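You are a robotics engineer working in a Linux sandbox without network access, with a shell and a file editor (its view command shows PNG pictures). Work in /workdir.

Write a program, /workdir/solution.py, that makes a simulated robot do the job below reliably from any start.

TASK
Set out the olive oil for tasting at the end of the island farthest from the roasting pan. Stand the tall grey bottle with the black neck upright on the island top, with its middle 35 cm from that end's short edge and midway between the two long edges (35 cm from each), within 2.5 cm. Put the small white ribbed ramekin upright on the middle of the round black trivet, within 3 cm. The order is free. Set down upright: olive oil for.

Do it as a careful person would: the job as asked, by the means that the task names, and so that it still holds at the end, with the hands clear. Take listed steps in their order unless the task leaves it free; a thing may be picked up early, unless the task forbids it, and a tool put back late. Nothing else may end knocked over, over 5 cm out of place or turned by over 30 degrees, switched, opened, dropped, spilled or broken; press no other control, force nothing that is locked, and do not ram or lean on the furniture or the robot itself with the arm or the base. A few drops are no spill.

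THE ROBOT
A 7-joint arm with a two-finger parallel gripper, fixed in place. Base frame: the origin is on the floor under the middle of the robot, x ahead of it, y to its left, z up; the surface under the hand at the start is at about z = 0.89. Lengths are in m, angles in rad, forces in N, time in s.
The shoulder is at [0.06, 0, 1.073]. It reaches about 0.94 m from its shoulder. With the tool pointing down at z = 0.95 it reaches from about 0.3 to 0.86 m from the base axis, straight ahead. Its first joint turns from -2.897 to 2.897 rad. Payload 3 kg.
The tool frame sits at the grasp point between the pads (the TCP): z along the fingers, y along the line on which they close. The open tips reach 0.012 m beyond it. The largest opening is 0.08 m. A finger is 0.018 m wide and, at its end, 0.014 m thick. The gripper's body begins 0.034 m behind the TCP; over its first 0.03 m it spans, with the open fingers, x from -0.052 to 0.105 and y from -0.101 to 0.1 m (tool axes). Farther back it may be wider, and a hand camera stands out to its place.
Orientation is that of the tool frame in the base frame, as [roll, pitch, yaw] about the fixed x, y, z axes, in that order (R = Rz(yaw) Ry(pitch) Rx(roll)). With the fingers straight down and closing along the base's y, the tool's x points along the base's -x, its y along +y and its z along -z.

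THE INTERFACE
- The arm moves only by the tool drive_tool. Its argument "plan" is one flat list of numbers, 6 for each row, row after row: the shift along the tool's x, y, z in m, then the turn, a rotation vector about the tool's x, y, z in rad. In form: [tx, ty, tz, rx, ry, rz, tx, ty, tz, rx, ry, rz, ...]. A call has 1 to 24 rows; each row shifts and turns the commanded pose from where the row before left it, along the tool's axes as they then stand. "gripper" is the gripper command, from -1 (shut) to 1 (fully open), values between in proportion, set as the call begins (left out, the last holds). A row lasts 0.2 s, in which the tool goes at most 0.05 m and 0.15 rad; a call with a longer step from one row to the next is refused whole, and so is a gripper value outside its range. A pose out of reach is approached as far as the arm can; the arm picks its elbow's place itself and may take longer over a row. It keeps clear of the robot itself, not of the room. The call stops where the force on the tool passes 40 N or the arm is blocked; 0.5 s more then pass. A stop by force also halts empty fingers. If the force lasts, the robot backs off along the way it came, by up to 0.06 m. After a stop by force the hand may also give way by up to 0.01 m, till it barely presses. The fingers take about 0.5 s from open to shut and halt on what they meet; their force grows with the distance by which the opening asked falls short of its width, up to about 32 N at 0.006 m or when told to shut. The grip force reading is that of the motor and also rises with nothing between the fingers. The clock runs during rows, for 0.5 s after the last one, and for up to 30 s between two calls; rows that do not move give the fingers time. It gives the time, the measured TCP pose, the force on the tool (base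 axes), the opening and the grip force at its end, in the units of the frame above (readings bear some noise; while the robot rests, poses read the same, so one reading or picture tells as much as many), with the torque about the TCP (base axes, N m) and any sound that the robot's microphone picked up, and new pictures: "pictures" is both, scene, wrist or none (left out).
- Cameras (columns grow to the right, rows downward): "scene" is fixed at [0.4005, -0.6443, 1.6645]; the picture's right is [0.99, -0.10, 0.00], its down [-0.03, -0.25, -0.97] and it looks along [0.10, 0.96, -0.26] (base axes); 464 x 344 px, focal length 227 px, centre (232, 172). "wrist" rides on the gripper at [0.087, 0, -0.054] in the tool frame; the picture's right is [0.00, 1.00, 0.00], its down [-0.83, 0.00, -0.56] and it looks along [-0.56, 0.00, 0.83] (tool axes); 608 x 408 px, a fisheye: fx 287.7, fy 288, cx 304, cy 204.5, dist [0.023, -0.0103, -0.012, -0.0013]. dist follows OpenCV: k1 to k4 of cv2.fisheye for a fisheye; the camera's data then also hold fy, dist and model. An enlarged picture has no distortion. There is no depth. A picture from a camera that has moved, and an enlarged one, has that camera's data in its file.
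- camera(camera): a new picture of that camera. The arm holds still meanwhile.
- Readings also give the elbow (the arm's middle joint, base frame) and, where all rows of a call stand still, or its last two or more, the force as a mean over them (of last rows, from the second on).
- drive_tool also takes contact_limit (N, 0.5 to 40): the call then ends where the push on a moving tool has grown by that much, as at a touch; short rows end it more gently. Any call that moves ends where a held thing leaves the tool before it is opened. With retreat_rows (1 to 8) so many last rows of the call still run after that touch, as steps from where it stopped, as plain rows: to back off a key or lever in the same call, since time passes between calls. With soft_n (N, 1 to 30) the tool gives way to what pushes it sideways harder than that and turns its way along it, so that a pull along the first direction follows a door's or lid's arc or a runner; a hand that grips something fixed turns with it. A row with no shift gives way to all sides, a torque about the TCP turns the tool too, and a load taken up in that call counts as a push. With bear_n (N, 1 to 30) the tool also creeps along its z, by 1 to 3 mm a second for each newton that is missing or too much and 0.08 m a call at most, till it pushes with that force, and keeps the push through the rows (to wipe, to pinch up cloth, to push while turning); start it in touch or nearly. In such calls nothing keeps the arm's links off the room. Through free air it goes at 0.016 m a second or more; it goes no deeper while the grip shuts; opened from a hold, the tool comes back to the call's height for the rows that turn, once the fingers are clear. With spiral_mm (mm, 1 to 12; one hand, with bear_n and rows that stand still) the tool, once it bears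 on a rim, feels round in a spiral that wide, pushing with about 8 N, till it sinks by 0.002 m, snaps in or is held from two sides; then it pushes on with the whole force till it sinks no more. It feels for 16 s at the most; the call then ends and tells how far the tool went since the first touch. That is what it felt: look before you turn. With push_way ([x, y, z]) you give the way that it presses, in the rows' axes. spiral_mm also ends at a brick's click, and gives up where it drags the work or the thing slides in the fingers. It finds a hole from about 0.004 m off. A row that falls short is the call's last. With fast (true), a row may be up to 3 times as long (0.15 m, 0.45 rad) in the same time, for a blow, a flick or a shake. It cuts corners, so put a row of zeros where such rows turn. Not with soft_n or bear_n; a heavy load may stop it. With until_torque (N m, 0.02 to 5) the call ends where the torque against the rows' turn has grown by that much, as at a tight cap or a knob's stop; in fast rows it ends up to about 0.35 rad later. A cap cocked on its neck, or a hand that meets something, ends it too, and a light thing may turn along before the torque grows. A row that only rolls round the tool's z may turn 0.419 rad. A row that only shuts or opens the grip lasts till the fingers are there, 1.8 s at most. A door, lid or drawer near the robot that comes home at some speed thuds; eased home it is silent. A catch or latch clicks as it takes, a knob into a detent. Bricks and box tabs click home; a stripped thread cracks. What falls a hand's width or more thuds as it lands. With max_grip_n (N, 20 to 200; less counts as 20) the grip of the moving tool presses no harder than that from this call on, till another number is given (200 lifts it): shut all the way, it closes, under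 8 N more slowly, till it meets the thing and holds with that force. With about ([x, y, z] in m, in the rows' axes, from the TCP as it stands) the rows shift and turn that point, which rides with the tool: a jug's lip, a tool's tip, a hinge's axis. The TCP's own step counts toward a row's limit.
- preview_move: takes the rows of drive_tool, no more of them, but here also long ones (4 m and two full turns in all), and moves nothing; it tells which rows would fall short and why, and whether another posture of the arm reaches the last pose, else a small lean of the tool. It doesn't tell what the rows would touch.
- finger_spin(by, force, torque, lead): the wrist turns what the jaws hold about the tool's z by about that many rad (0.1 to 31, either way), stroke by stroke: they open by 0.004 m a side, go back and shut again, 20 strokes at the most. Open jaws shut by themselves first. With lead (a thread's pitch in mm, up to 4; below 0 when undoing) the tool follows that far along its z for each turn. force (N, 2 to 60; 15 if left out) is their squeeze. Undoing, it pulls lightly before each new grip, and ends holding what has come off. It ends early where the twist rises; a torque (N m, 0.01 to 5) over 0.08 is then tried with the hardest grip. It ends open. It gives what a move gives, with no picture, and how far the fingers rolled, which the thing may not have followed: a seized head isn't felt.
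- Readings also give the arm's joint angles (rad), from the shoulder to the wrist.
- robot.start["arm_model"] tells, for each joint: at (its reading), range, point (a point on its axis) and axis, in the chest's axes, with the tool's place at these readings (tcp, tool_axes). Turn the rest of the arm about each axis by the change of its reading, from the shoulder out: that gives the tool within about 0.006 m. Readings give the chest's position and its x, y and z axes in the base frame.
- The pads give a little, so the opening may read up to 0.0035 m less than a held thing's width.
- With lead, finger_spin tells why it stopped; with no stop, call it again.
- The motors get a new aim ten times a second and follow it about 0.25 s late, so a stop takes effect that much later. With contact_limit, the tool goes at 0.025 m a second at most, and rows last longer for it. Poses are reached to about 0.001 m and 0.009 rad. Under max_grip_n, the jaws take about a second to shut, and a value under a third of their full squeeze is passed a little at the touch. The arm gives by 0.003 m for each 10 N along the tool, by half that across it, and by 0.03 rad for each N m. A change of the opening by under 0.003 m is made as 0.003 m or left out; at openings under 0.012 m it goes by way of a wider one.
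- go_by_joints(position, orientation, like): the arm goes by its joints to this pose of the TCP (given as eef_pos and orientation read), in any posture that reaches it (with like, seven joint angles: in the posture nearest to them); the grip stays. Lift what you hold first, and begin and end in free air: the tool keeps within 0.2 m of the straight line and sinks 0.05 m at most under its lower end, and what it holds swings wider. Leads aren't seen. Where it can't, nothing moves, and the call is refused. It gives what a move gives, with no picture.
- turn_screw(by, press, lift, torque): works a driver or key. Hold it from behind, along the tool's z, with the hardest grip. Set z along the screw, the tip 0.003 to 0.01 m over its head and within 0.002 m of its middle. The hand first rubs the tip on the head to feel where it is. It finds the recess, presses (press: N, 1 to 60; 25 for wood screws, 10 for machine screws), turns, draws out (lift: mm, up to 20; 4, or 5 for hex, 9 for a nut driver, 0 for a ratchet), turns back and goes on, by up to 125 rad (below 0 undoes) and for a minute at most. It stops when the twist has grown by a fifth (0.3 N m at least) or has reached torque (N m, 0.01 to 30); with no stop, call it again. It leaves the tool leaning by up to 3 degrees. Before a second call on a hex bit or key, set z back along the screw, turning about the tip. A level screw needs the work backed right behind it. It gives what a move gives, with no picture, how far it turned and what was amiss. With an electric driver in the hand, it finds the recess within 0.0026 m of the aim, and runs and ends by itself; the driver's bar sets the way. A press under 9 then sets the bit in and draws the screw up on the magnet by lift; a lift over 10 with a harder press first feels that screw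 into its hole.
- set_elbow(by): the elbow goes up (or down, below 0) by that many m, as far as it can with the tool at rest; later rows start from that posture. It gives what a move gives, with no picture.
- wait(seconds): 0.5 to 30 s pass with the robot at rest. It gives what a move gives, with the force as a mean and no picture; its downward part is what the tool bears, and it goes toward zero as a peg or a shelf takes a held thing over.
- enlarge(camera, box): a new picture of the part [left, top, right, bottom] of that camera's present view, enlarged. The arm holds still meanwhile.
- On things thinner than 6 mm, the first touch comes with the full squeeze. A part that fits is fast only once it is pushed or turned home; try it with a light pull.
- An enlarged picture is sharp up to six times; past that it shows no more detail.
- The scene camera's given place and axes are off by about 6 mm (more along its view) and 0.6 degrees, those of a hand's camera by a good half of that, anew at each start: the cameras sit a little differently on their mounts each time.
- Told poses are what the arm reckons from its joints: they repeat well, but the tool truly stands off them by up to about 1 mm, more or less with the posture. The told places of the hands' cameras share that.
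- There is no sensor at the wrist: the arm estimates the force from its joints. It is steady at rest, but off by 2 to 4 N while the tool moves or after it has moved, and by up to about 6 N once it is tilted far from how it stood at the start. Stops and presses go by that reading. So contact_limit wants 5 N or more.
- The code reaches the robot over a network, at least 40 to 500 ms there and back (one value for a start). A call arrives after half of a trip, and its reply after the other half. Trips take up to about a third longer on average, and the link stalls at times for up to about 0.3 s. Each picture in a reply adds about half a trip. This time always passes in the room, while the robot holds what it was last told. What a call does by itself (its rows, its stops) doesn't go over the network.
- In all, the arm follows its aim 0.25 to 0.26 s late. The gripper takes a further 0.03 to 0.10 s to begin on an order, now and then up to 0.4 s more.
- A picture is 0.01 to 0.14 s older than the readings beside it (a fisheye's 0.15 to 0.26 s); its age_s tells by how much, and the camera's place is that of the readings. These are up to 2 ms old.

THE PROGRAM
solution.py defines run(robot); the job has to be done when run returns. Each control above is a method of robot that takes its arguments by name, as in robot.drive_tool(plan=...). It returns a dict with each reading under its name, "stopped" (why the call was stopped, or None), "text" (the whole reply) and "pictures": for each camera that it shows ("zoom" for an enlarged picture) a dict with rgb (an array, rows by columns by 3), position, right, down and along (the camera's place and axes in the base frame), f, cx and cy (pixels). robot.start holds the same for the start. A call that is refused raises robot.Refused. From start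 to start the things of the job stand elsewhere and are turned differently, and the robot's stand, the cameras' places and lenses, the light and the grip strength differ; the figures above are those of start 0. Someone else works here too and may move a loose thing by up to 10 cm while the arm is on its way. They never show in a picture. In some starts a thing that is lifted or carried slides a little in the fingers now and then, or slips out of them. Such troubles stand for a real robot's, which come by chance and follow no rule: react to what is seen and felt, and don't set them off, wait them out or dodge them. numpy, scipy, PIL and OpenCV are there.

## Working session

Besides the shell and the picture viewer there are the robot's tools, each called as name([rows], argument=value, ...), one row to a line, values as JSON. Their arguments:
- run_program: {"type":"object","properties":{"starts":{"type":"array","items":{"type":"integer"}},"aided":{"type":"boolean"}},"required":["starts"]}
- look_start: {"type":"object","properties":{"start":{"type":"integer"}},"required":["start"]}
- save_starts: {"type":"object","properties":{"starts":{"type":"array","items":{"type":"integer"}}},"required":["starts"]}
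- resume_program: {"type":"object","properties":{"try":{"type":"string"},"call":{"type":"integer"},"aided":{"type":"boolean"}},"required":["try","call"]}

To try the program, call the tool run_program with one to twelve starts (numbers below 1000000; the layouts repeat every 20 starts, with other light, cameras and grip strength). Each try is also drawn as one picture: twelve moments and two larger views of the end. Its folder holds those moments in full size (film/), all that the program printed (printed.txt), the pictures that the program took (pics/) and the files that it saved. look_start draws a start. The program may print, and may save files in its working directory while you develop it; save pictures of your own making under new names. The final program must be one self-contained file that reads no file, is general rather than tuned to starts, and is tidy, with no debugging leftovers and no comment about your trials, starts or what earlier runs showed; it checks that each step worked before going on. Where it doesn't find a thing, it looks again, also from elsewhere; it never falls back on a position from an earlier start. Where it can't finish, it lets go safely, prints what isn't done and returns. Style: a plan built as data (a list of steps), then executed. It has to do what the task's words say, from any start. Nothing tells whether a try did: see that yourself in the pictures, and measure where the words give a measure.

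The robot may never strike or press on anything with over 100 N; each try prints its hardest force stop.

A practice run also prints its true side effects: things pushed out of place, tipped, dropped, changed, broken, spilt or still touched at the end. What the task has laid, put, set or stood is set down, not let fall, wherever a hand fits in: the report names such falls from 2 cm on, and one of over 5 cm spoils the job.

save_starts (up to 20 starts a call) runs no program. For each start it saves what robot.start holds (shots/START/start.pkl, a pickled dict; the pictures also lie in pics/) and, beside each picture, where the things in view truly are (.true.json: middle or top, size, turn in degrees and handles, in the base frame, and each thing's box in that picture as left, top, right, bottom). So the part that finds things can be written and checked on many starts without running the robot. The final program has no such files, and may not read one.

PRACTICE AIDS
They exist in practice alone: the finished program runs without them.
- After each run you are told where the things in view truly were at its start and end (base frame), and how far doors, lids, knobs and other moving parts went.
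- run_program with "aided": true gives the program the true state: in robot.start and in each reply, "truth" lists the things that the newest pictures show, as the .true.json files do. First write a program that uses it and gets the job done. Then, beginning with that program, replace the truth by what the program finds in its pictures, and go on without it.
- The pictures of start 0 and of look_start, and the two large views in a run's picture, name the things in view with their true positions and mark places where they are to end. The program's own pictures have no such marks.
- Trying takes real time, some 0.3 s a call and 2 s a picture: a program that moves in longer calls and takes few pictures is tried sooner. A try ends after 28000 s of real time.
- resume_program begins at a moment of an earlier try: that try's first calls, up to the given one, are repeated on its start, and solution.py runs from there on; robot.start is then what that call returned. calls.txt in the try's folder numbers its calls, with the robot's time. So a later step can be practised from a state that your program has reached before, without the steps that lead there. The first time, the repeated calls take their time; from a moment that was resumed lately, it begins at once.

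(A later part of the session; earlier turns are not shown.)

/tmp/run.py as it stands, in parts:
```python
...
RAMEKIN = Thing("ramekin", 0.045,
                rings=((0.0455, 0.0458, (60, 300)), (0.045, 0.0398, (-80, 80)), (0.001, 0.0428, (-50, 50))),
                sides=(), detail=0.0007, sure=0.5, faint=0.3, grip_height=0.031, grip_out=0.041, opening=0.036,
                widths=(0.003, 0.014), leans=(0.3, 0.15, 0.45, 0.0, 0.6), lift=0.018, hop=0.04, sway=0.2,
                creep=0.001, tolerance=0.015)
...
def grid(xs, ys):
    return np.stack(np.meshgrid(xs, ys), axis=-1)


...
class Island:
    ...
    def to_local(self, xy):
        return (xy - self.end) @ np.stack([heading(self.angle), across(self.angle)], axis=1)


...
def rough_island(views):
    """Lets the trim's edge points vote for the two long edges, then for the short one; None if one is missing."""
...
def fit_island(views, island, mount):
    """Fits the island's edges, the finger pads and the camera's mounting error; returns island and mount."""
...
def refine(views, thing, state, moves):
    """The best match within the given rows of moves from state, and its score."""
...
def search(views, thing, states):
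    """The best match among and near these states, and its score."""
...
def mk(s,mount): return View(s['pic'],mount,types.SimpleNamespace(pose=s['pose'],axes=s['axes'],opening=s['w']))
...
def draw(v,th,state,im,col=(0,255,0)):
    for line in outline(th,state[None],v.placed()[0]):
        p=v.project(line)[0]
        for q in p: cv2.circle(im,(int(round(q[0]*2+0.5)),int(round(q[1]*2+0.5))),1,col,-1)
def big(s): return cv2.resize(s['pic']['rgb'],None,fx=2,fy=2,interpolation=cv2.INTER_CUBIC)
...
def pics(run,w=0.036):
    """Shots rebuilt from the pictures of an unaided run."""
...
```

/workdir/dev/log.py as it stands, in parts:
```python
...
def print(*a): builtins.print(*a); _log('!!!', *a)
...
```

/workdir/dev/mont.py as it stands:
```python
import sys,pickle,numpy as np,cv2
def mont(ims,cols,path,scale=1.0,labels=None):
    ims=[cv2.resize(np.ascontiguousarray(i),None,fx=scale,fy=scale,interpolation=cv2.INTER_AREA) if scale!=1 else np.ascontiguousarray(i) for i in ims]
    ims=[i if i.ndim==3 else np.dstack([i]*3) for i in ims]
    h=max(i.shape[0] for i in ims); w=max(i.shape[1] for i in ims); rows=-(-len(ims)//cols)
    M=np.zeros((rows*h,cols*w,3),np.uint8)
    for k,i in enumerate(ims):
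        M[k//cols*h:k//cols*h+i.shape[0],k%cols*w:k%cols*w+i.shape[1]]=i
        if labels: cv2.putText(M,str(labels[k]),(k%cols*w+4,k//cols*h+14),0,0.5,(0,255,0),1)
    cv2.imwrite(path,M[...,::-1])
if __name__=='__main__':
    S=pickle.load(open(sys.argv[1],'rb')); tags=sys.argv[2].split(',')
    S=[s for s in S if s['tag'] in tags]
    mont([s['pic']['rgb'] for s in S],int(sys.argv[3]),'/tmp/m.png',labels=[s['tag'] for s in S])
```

View /tmp/lost_check.png

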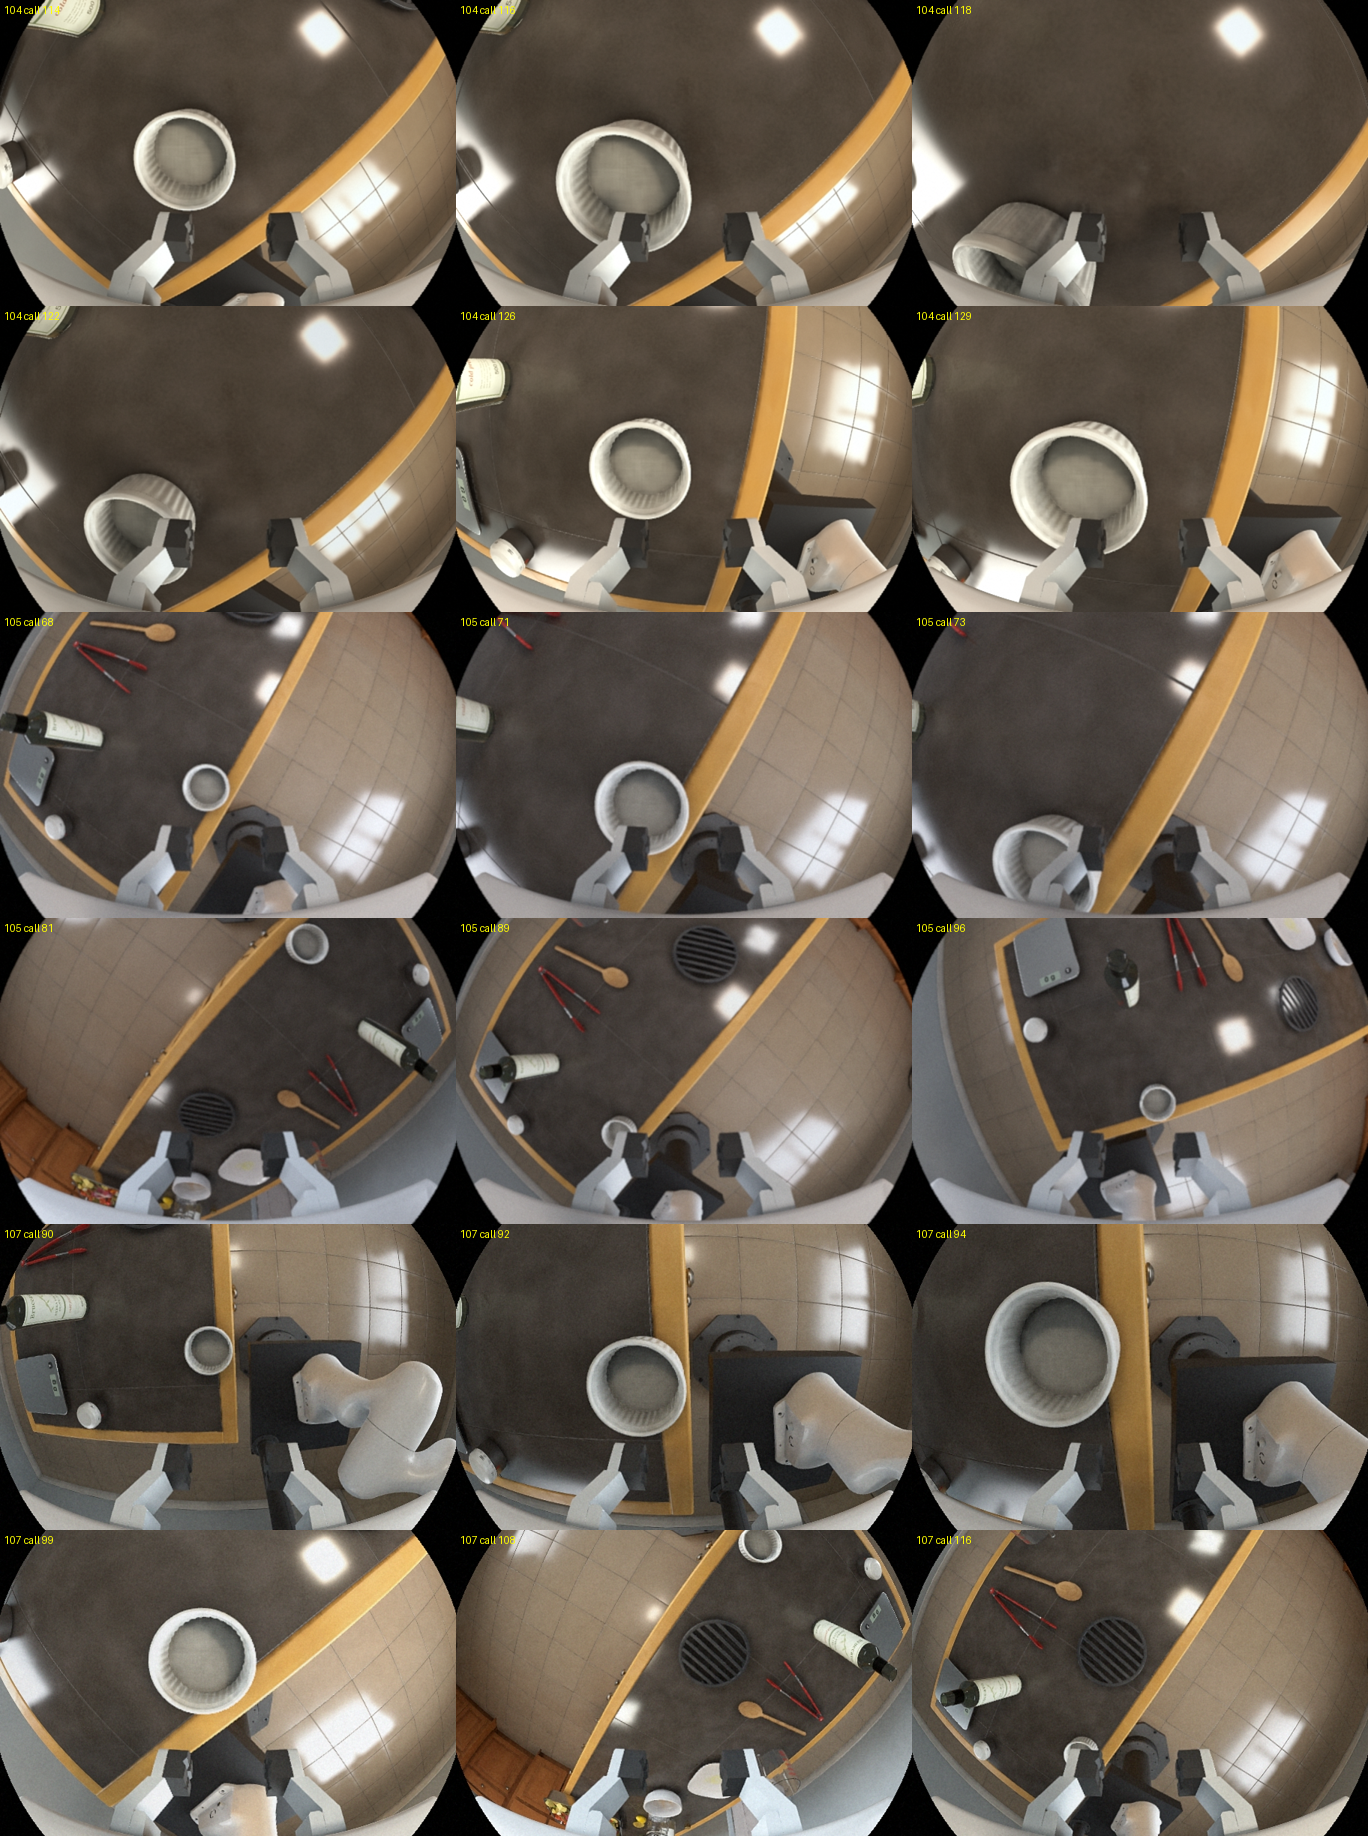

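```bash
cd /workdir && cat dev/data.py; ls runs/016_start107/pics | head -8; cat runs/016_start107/pics/099_wrist.json; echo; sed -n 80,104p runs/016_start107/calls.txt
```

```text
import pickle,glob,sys,time,types
sys.path.insert(0,'/workdir/dev')
from mont import mont
np.set_printoptions(precision=3,suppress=True,linewidth=170)
def runs(pat='runs/00[45]_start*/shots.pkl'):
    for f in sorted(glob.glob(pat)):
        S=pickle.load(open(f,'rb'))
        isl=[s['truth']['island near end'] for s in S if 'island near end' in s['truth']][0]
        ya=np.radians(isl['yaw']+90); org=np.array(isl['top'][:2])-0.42*heading(ya)-0.10*heading(ya+np.pi/2)
        yield f.split('/')[1],[s for s in S if s['tag']!='start_scene'],Island(org,ya)
def mk(s,mount): return View(s['pic'],mount,types.SimpleNamespace(pose=s['pose'],axes=s['axes'],opening=s['w']))
def tp(s,n):
    t=s['truth'][n]; return np.array(t.get('centre',t.get('top')))
def st(xy,h=0): return np.column_stack([xy,np.tile([h,0,0],(len(xy),1))])
def shots(run): return pickle.load(open(f'runs/{run}/shots.pkl','rb'))
def draw(v,th,state,im,col=(0,255,0)):
    for line in outline(th,state[None],v.placed()[0]):
        p=v.project(line)[0]
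        for q in p: cv2.circle(im,(int(round(q[0]*2+0.5)),int(round(q[1]*2+0.5))),1,col,-1)
def big(s): return cv2.resize(s['pic']['rgb'],None,fx=2,fy=2,interpolation=cv2.INTER_CUBIC)
from dataclasses import replace
NAMES={'bottle':'olive oil bottle','ramekin':'ramekin','trivet':'trivet'}
def all_shots(pats=('00[6-9]','01*')):
    M=pickle.load(open('/tmp/mounts.pkl','rb'))
    for name,S,isl in runs():
        for k,s in enumerate(S):
            s['mount']=M[name][0]; s['held']={'b':'bottle','r':'ramekin'}.get(s['tag'][0]) if s['tag'][2:] in('grip','lift','carry','down') else None
            yield name,k,s
    for pat in pats:
      for f in sorted(glob.glob(f'runs/{pat}_start*/shots.pkl')):
        S=pickle.load(open(f,'rb')); m=S[-1]['mount']
        for k,s in enumerate(S):
            s['mount']=m; s['held']=s['hold'][0] if s['w']<0.0345 and s['hold'] else None
            yield f.split('/')[1],k,s
def true_state(s,name):
    t=s['truth'].get(NAMES[name])
    if t is None: return None
    if name=='trivet': return np.array([*t.get('top',t.get('centre'))[:2],0,0,0])
    if t['tilt']>1: return None
    return np.array([*t['centre'][:2],t['centre'][2]-TOP-(0.14 if name=='bottle' else 0.023),0,0])
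import json,os
def pics(run,w=0.036):
    """Shots rebuilt from the pictures of an unaided run."""
    out={}
    A=np.array([[0,1,0],[-0.83,0,-0.56],[-0.56,0,0.83]],float); A/=length(A)[:,None]
    for f in sorted(glob.glob(f'runs/{run}/pics/*_wrist.json')):
        p=json.load(open(f)); p={k:(np.array(v) if isinstance(v,list) else v) for k,v in p.items()}
        p['rgb']=cv2.imread(f[:-4]+'png')[...,::-1].copy()
        axes=np.stack([p['right'],p['down'],p['along']],1)@A
        tcp=p['position']-axes@[0.087,0,-0.054]
        out[int(os.path.basename(f)[:3])]=dict(pic=p,pose=np.array([*tcp,np.arctan2(-axes[0,1],axes[1,1]),np.arctan2(axes[2,0],-axes[2,2])]),axes=axes,w=w)
    return out
def true_island(S):
    isl=[s['truth']['island near end'] for s in S if 'island near end' in s['truth']][0]
    ya=np.radians(isl['yaw']+90); return Island(np.array(isl['top'][:2])-0.42*heading(ya)-0.10*heading(ya+np.pi/2),ya)
TH={'bottle':BOTTLE,'ramekin':RAMEKIN,'trivet':TRIVET}
def logged(first='006'): return [f.split('/')[1] for f in sorted(glob.glob('runs/*_start*/shots.pkl')) if f[5:8]>=first]
def calibrate(S,isl=None):
    mount=np.zeros(6); vs=[mk(s,mount) for s in S if s['tag']=='find_island']
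    isl=isl or rough_island(vs)
    for _ in range(3): isl,mount[:]=fit_island(vs,isl,mount)
    return isl,mount
000_scene.json
000_scene.png
000_wrist.json
000_wrist.png
001_wrist.json
001_wrist.png
008_wrist.json
008_wrist.png
{"position": [0.2976, 0.3484, 1.1075], "right": [0.7611, -0.6487, -0.0024], "down": [-0.6196, -0.728, 0.2933], "along": [-0.192, -0.2217, -0.956], "f": 287.7, "cx": 304.0, "cy": 204.5, "fy": 288.0, "dist": [0.023, -0.0103, -0.012, -0.0013], "model": "fisheye", "age_s": 0.225}
80 102.3 s drive_tool
81 104.7 s drive_tool
82 104.9 s camera
83 107.3 s drive_tool
84 107.6 s preview_move
85 113.2 s drive_tool
86 115.0 s drive_tool
87 116.3 s drive_tool
88 117.5 s wait
89 117.8 s camera
90 118.9 s drive_tool
91 119.1 s preview_move
92 124.7 s drive_tool
93 126.0 s drive_tool
94 127.0 s drive_tool
95 128.2 s wait
96 128.5 s camera
97 129.6 s drive_tool
98 129.8 s preview_move
99 132.8 s drive_tool
100 133.7 s drive_tool
101 135.0 s wait
102 135.2 s camera
103 138.3 s preview_move
104 139.2 s drive_tool
```

```bash
cd /workdir && cat > /tmp/t.py <<'E'
ims=[]
for run,cal,ks in (('016_start104',(1,8,15,22,30,38),(111,114,116,118,122,126,129)),
                   ('016_start105',(1,8,15,23,30),(68,71,73,103,105)),
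                   ('016_start107',(1,8,15,23,30),(90,92,94,99,130,132,135))):
    P=pics(run); mount=np.zeros(6)
    for k in cal: P[k]['w']=0.08
    vs=[mk(P[k],mount) for k in cal]
    isl=rough_island(vs)
    for _ in range(3): isl,mount[:]=fit_island(vs,isl,mount)
    print(run,'mount',mount)
    for k in ks:
        v=mk(P[k],mount)
        spots=P[k]['pose'][:2]+grid(*[np.arange(-0.2,0.2,0.005)]*2).reshape(-1,2)
        s,q=search([v],RAMEKIN,np.pad(spots,((0,0),(0,3))))
        s2,q2=refine([v],RAMEKIN,s,np.array([[.004,0,0,0,0],[0,.004,0,0,0],[0,0,.008,0,0],[0,0,0,.08,0],[0,0,0,0,.08]]))
        print('  ',k,'tcp',P[k]['pose'][:3],'flat fit',s[:2],round(float(q),2),'local',isl.to_local(s[:2]),'| free fit',s2,round(float(q2),2))
        if (run[-3:],k) in (('104',118),('105',73),('107',99),('107',94)):
            im=big(P[k]); draw(v,RAMEKIN,s,im); ims.append(cv2.resize(im,None,fx=.75,fy=.75,interpolation=cv2.INTER_AREA))
cv2.imwrite('/tmp/lost_fit.png',np.vstack([np.hstack(ims[:2]),np.hstack(ims[2:])])[...,::-1])
E
rm -f /tmp/lost_fit.png; cat dev/part1.py dev/part2.py dev/data.py /tmp/t.py > /tmp/run.py && python3 /tmp/run.py
```

```text
016_start104 mount [-0.001  0.003  0.004 -0.001 -0.004  0.004]
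   111 tcp [0.356 0.43  1.249] flat fit [0.326 0.459] 0.66 local [ 0.322 -0.202] | free fit [ 0.326  0.458 -0.004 -0.035  0.014] 0.69
   114 tcp [0.354 0.43  1.03 ] flat fit [0.326 0.459] 0.65 local [ 0.322 -0.201] | free fit [ 0.326  0.459 -0.001 -0.003 -0.003] 0.66
   116 tcp [0.356 0.43  0.975] flat fit [0.326 0.458] 0.63 local [ 0.322 -0.202] | free fit [ 0.326  0.459 -0.001  0.     0.001] 0.65
   118 tcp [0.356 0.43  0.921] flat fit [0.274 0.45 ] 0.38 local [ 0.271 -0.21 ] | free fit [ 0.272  0.45  -0.002 -0.013  0.   ] 0.42
   122 tcp [0.356 0.429 0.981] flat fit [0.274 0.45 ] 0.56 local [ 0.27 -0.21] | free fit [ 0.273  0.45  -0.001  0.002 -0.003] 0.58
   126 tcp [0.279 0.409 1.03 ] flat fit [0.272 0.45 ] 0.64 local [ 0.269 -0.21 ] | free fit [ 0.272  0.45  -0.    -0.003 -0.002] 0.65
   129 tcp [0.277 0.409 0.975] flat fit [0.274 0.451] 0.66 local [ 0.27 -0.21] | free fit [ 0.274  0.451 -0.     0.    -0.001] 0.66
016_start105 mount [ 0.    -0.001 -0.004 -0.003  0.001  0.001]
   68 tcp [0.314 0.334 1.248] flat fit [0.292 0.371] 0.61 local [ 0.391 -0.289] | free fit [ 0.29   0.372 -0.008  0.001  0.   ] 0.61
   71 tcp [0.313 0.335 1.031] flat fit [0.294 0.37 ] 0.56 local [ 0.393 -0.29 ] | free fit [ 0.295  0.371 -0.    -0.04  -0.007] 0.62
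   73 tcp [0.315 0.336 0.975] flat fit [0.239 0.38 ] 0.49 local [ 0.337 -0.28 ] | free fit [ 0.238  0.38  -0.     0.001  0.004] 0.5
   103 tcp [0.201 0.397 1.249] flat fit [0.237 0.378] 0.6 local [ 0.335 -0.282] | free fit [ 0.237  0.377 -0.007 -0.002 -0.002] 0.6
   105 tcp [0.201 0.397 1.031] flat fit [0.238 0.38 ] 0.52 local [ 0.336 -0.281] | free fit [ 0.239  0.38  -0.002 -0.016 -0.022] 0.57
016_start107 mount [ 0.001 -0.002  0.002 -0.003 -0.008  0.006]
   90 tcp [0.176 0.269 1.247] flat fit [0.18  0.309] 0.67 local [ 0.229 -0.303] | free fit [ 0.178  0.309 -0.008  0.002  0.019] 0.69
   92 tcp [0.176 0.267 1.03 ] flat fit [0.18  0.309] 0.62 local [ 0.23  -0.303] | free fit [ 0.18   0.309 -0.001  0.003  0.001] 0.64
   94 tcp [0.177 0.269 0.976] flat fit [0.224 0.324] 0.52 local [ 0.274 -0.287] | free fit [ 0.224  0.325 -0.001  0.003  0.003] 0.58
   99 tcp [0.254 0.297 1.03 ] flat fit [0.262 0.34 ] 0.4 local [ 0.312 -0.272] | free fit [ 0.256  0.336 -0.003 -0.003  0.007] 0.51
   130 tcp [0.229 0.305 1.249] flat fit [0.258 0.335] 0.68 local [ 0.308 -0.276] | free fit [ 0.257  0.337 -0.008 -0.001  0.001] 0.67
   132 tcp [0.23  0.304 1.03 ] flat fit [0.257 0.337] 0.63 local [ 0.307 -0.275] | free fit [ 0.258  0.337 -0.001 -0.01  -0.005] 0.65
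   135 tcp [0.229 0.307 0.975] flat fit [0.257 0.336] 0.54 local [ 0.307 -0.275] | free fit [ 0.257  0.337 -0.002  0.007 -0.004] 0.62
```

View /tmp/lost_fit.png

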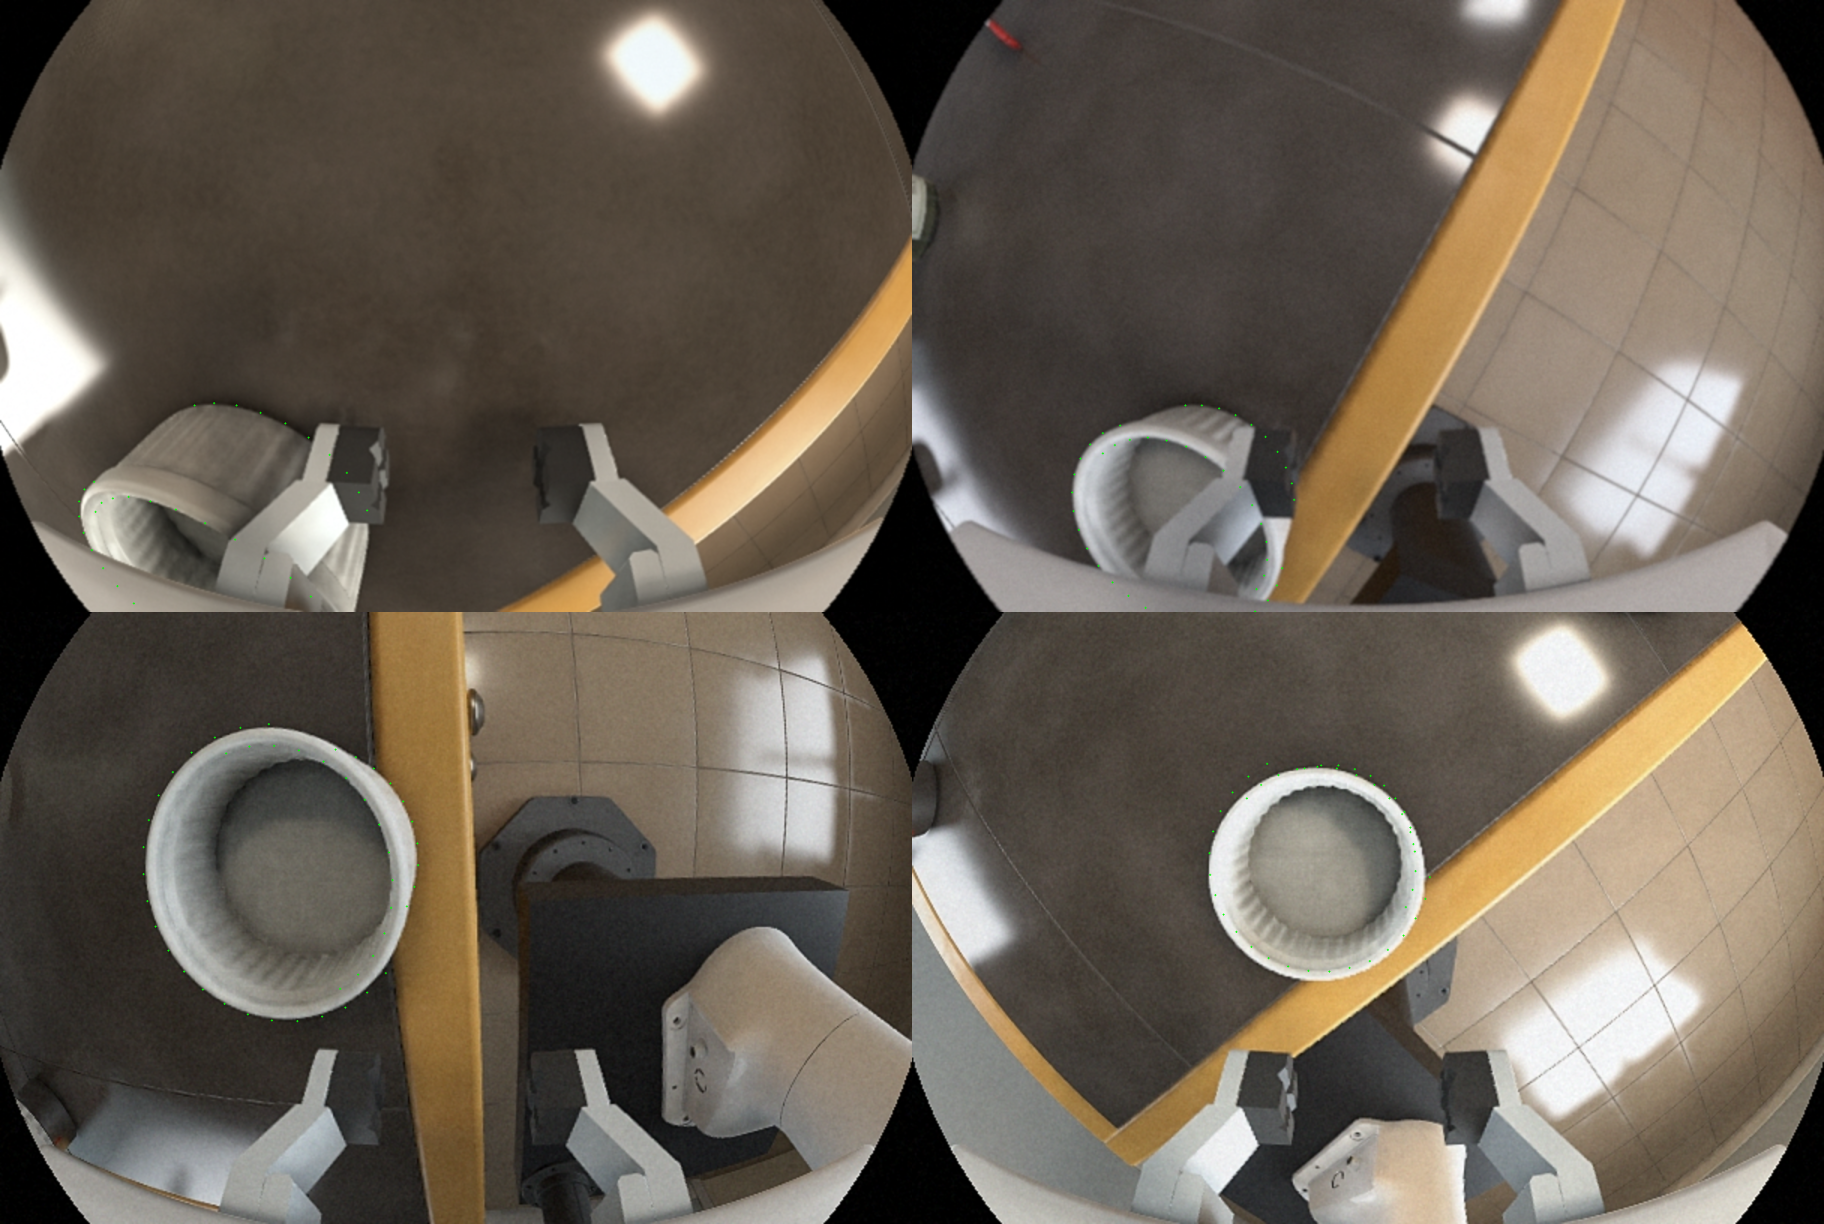

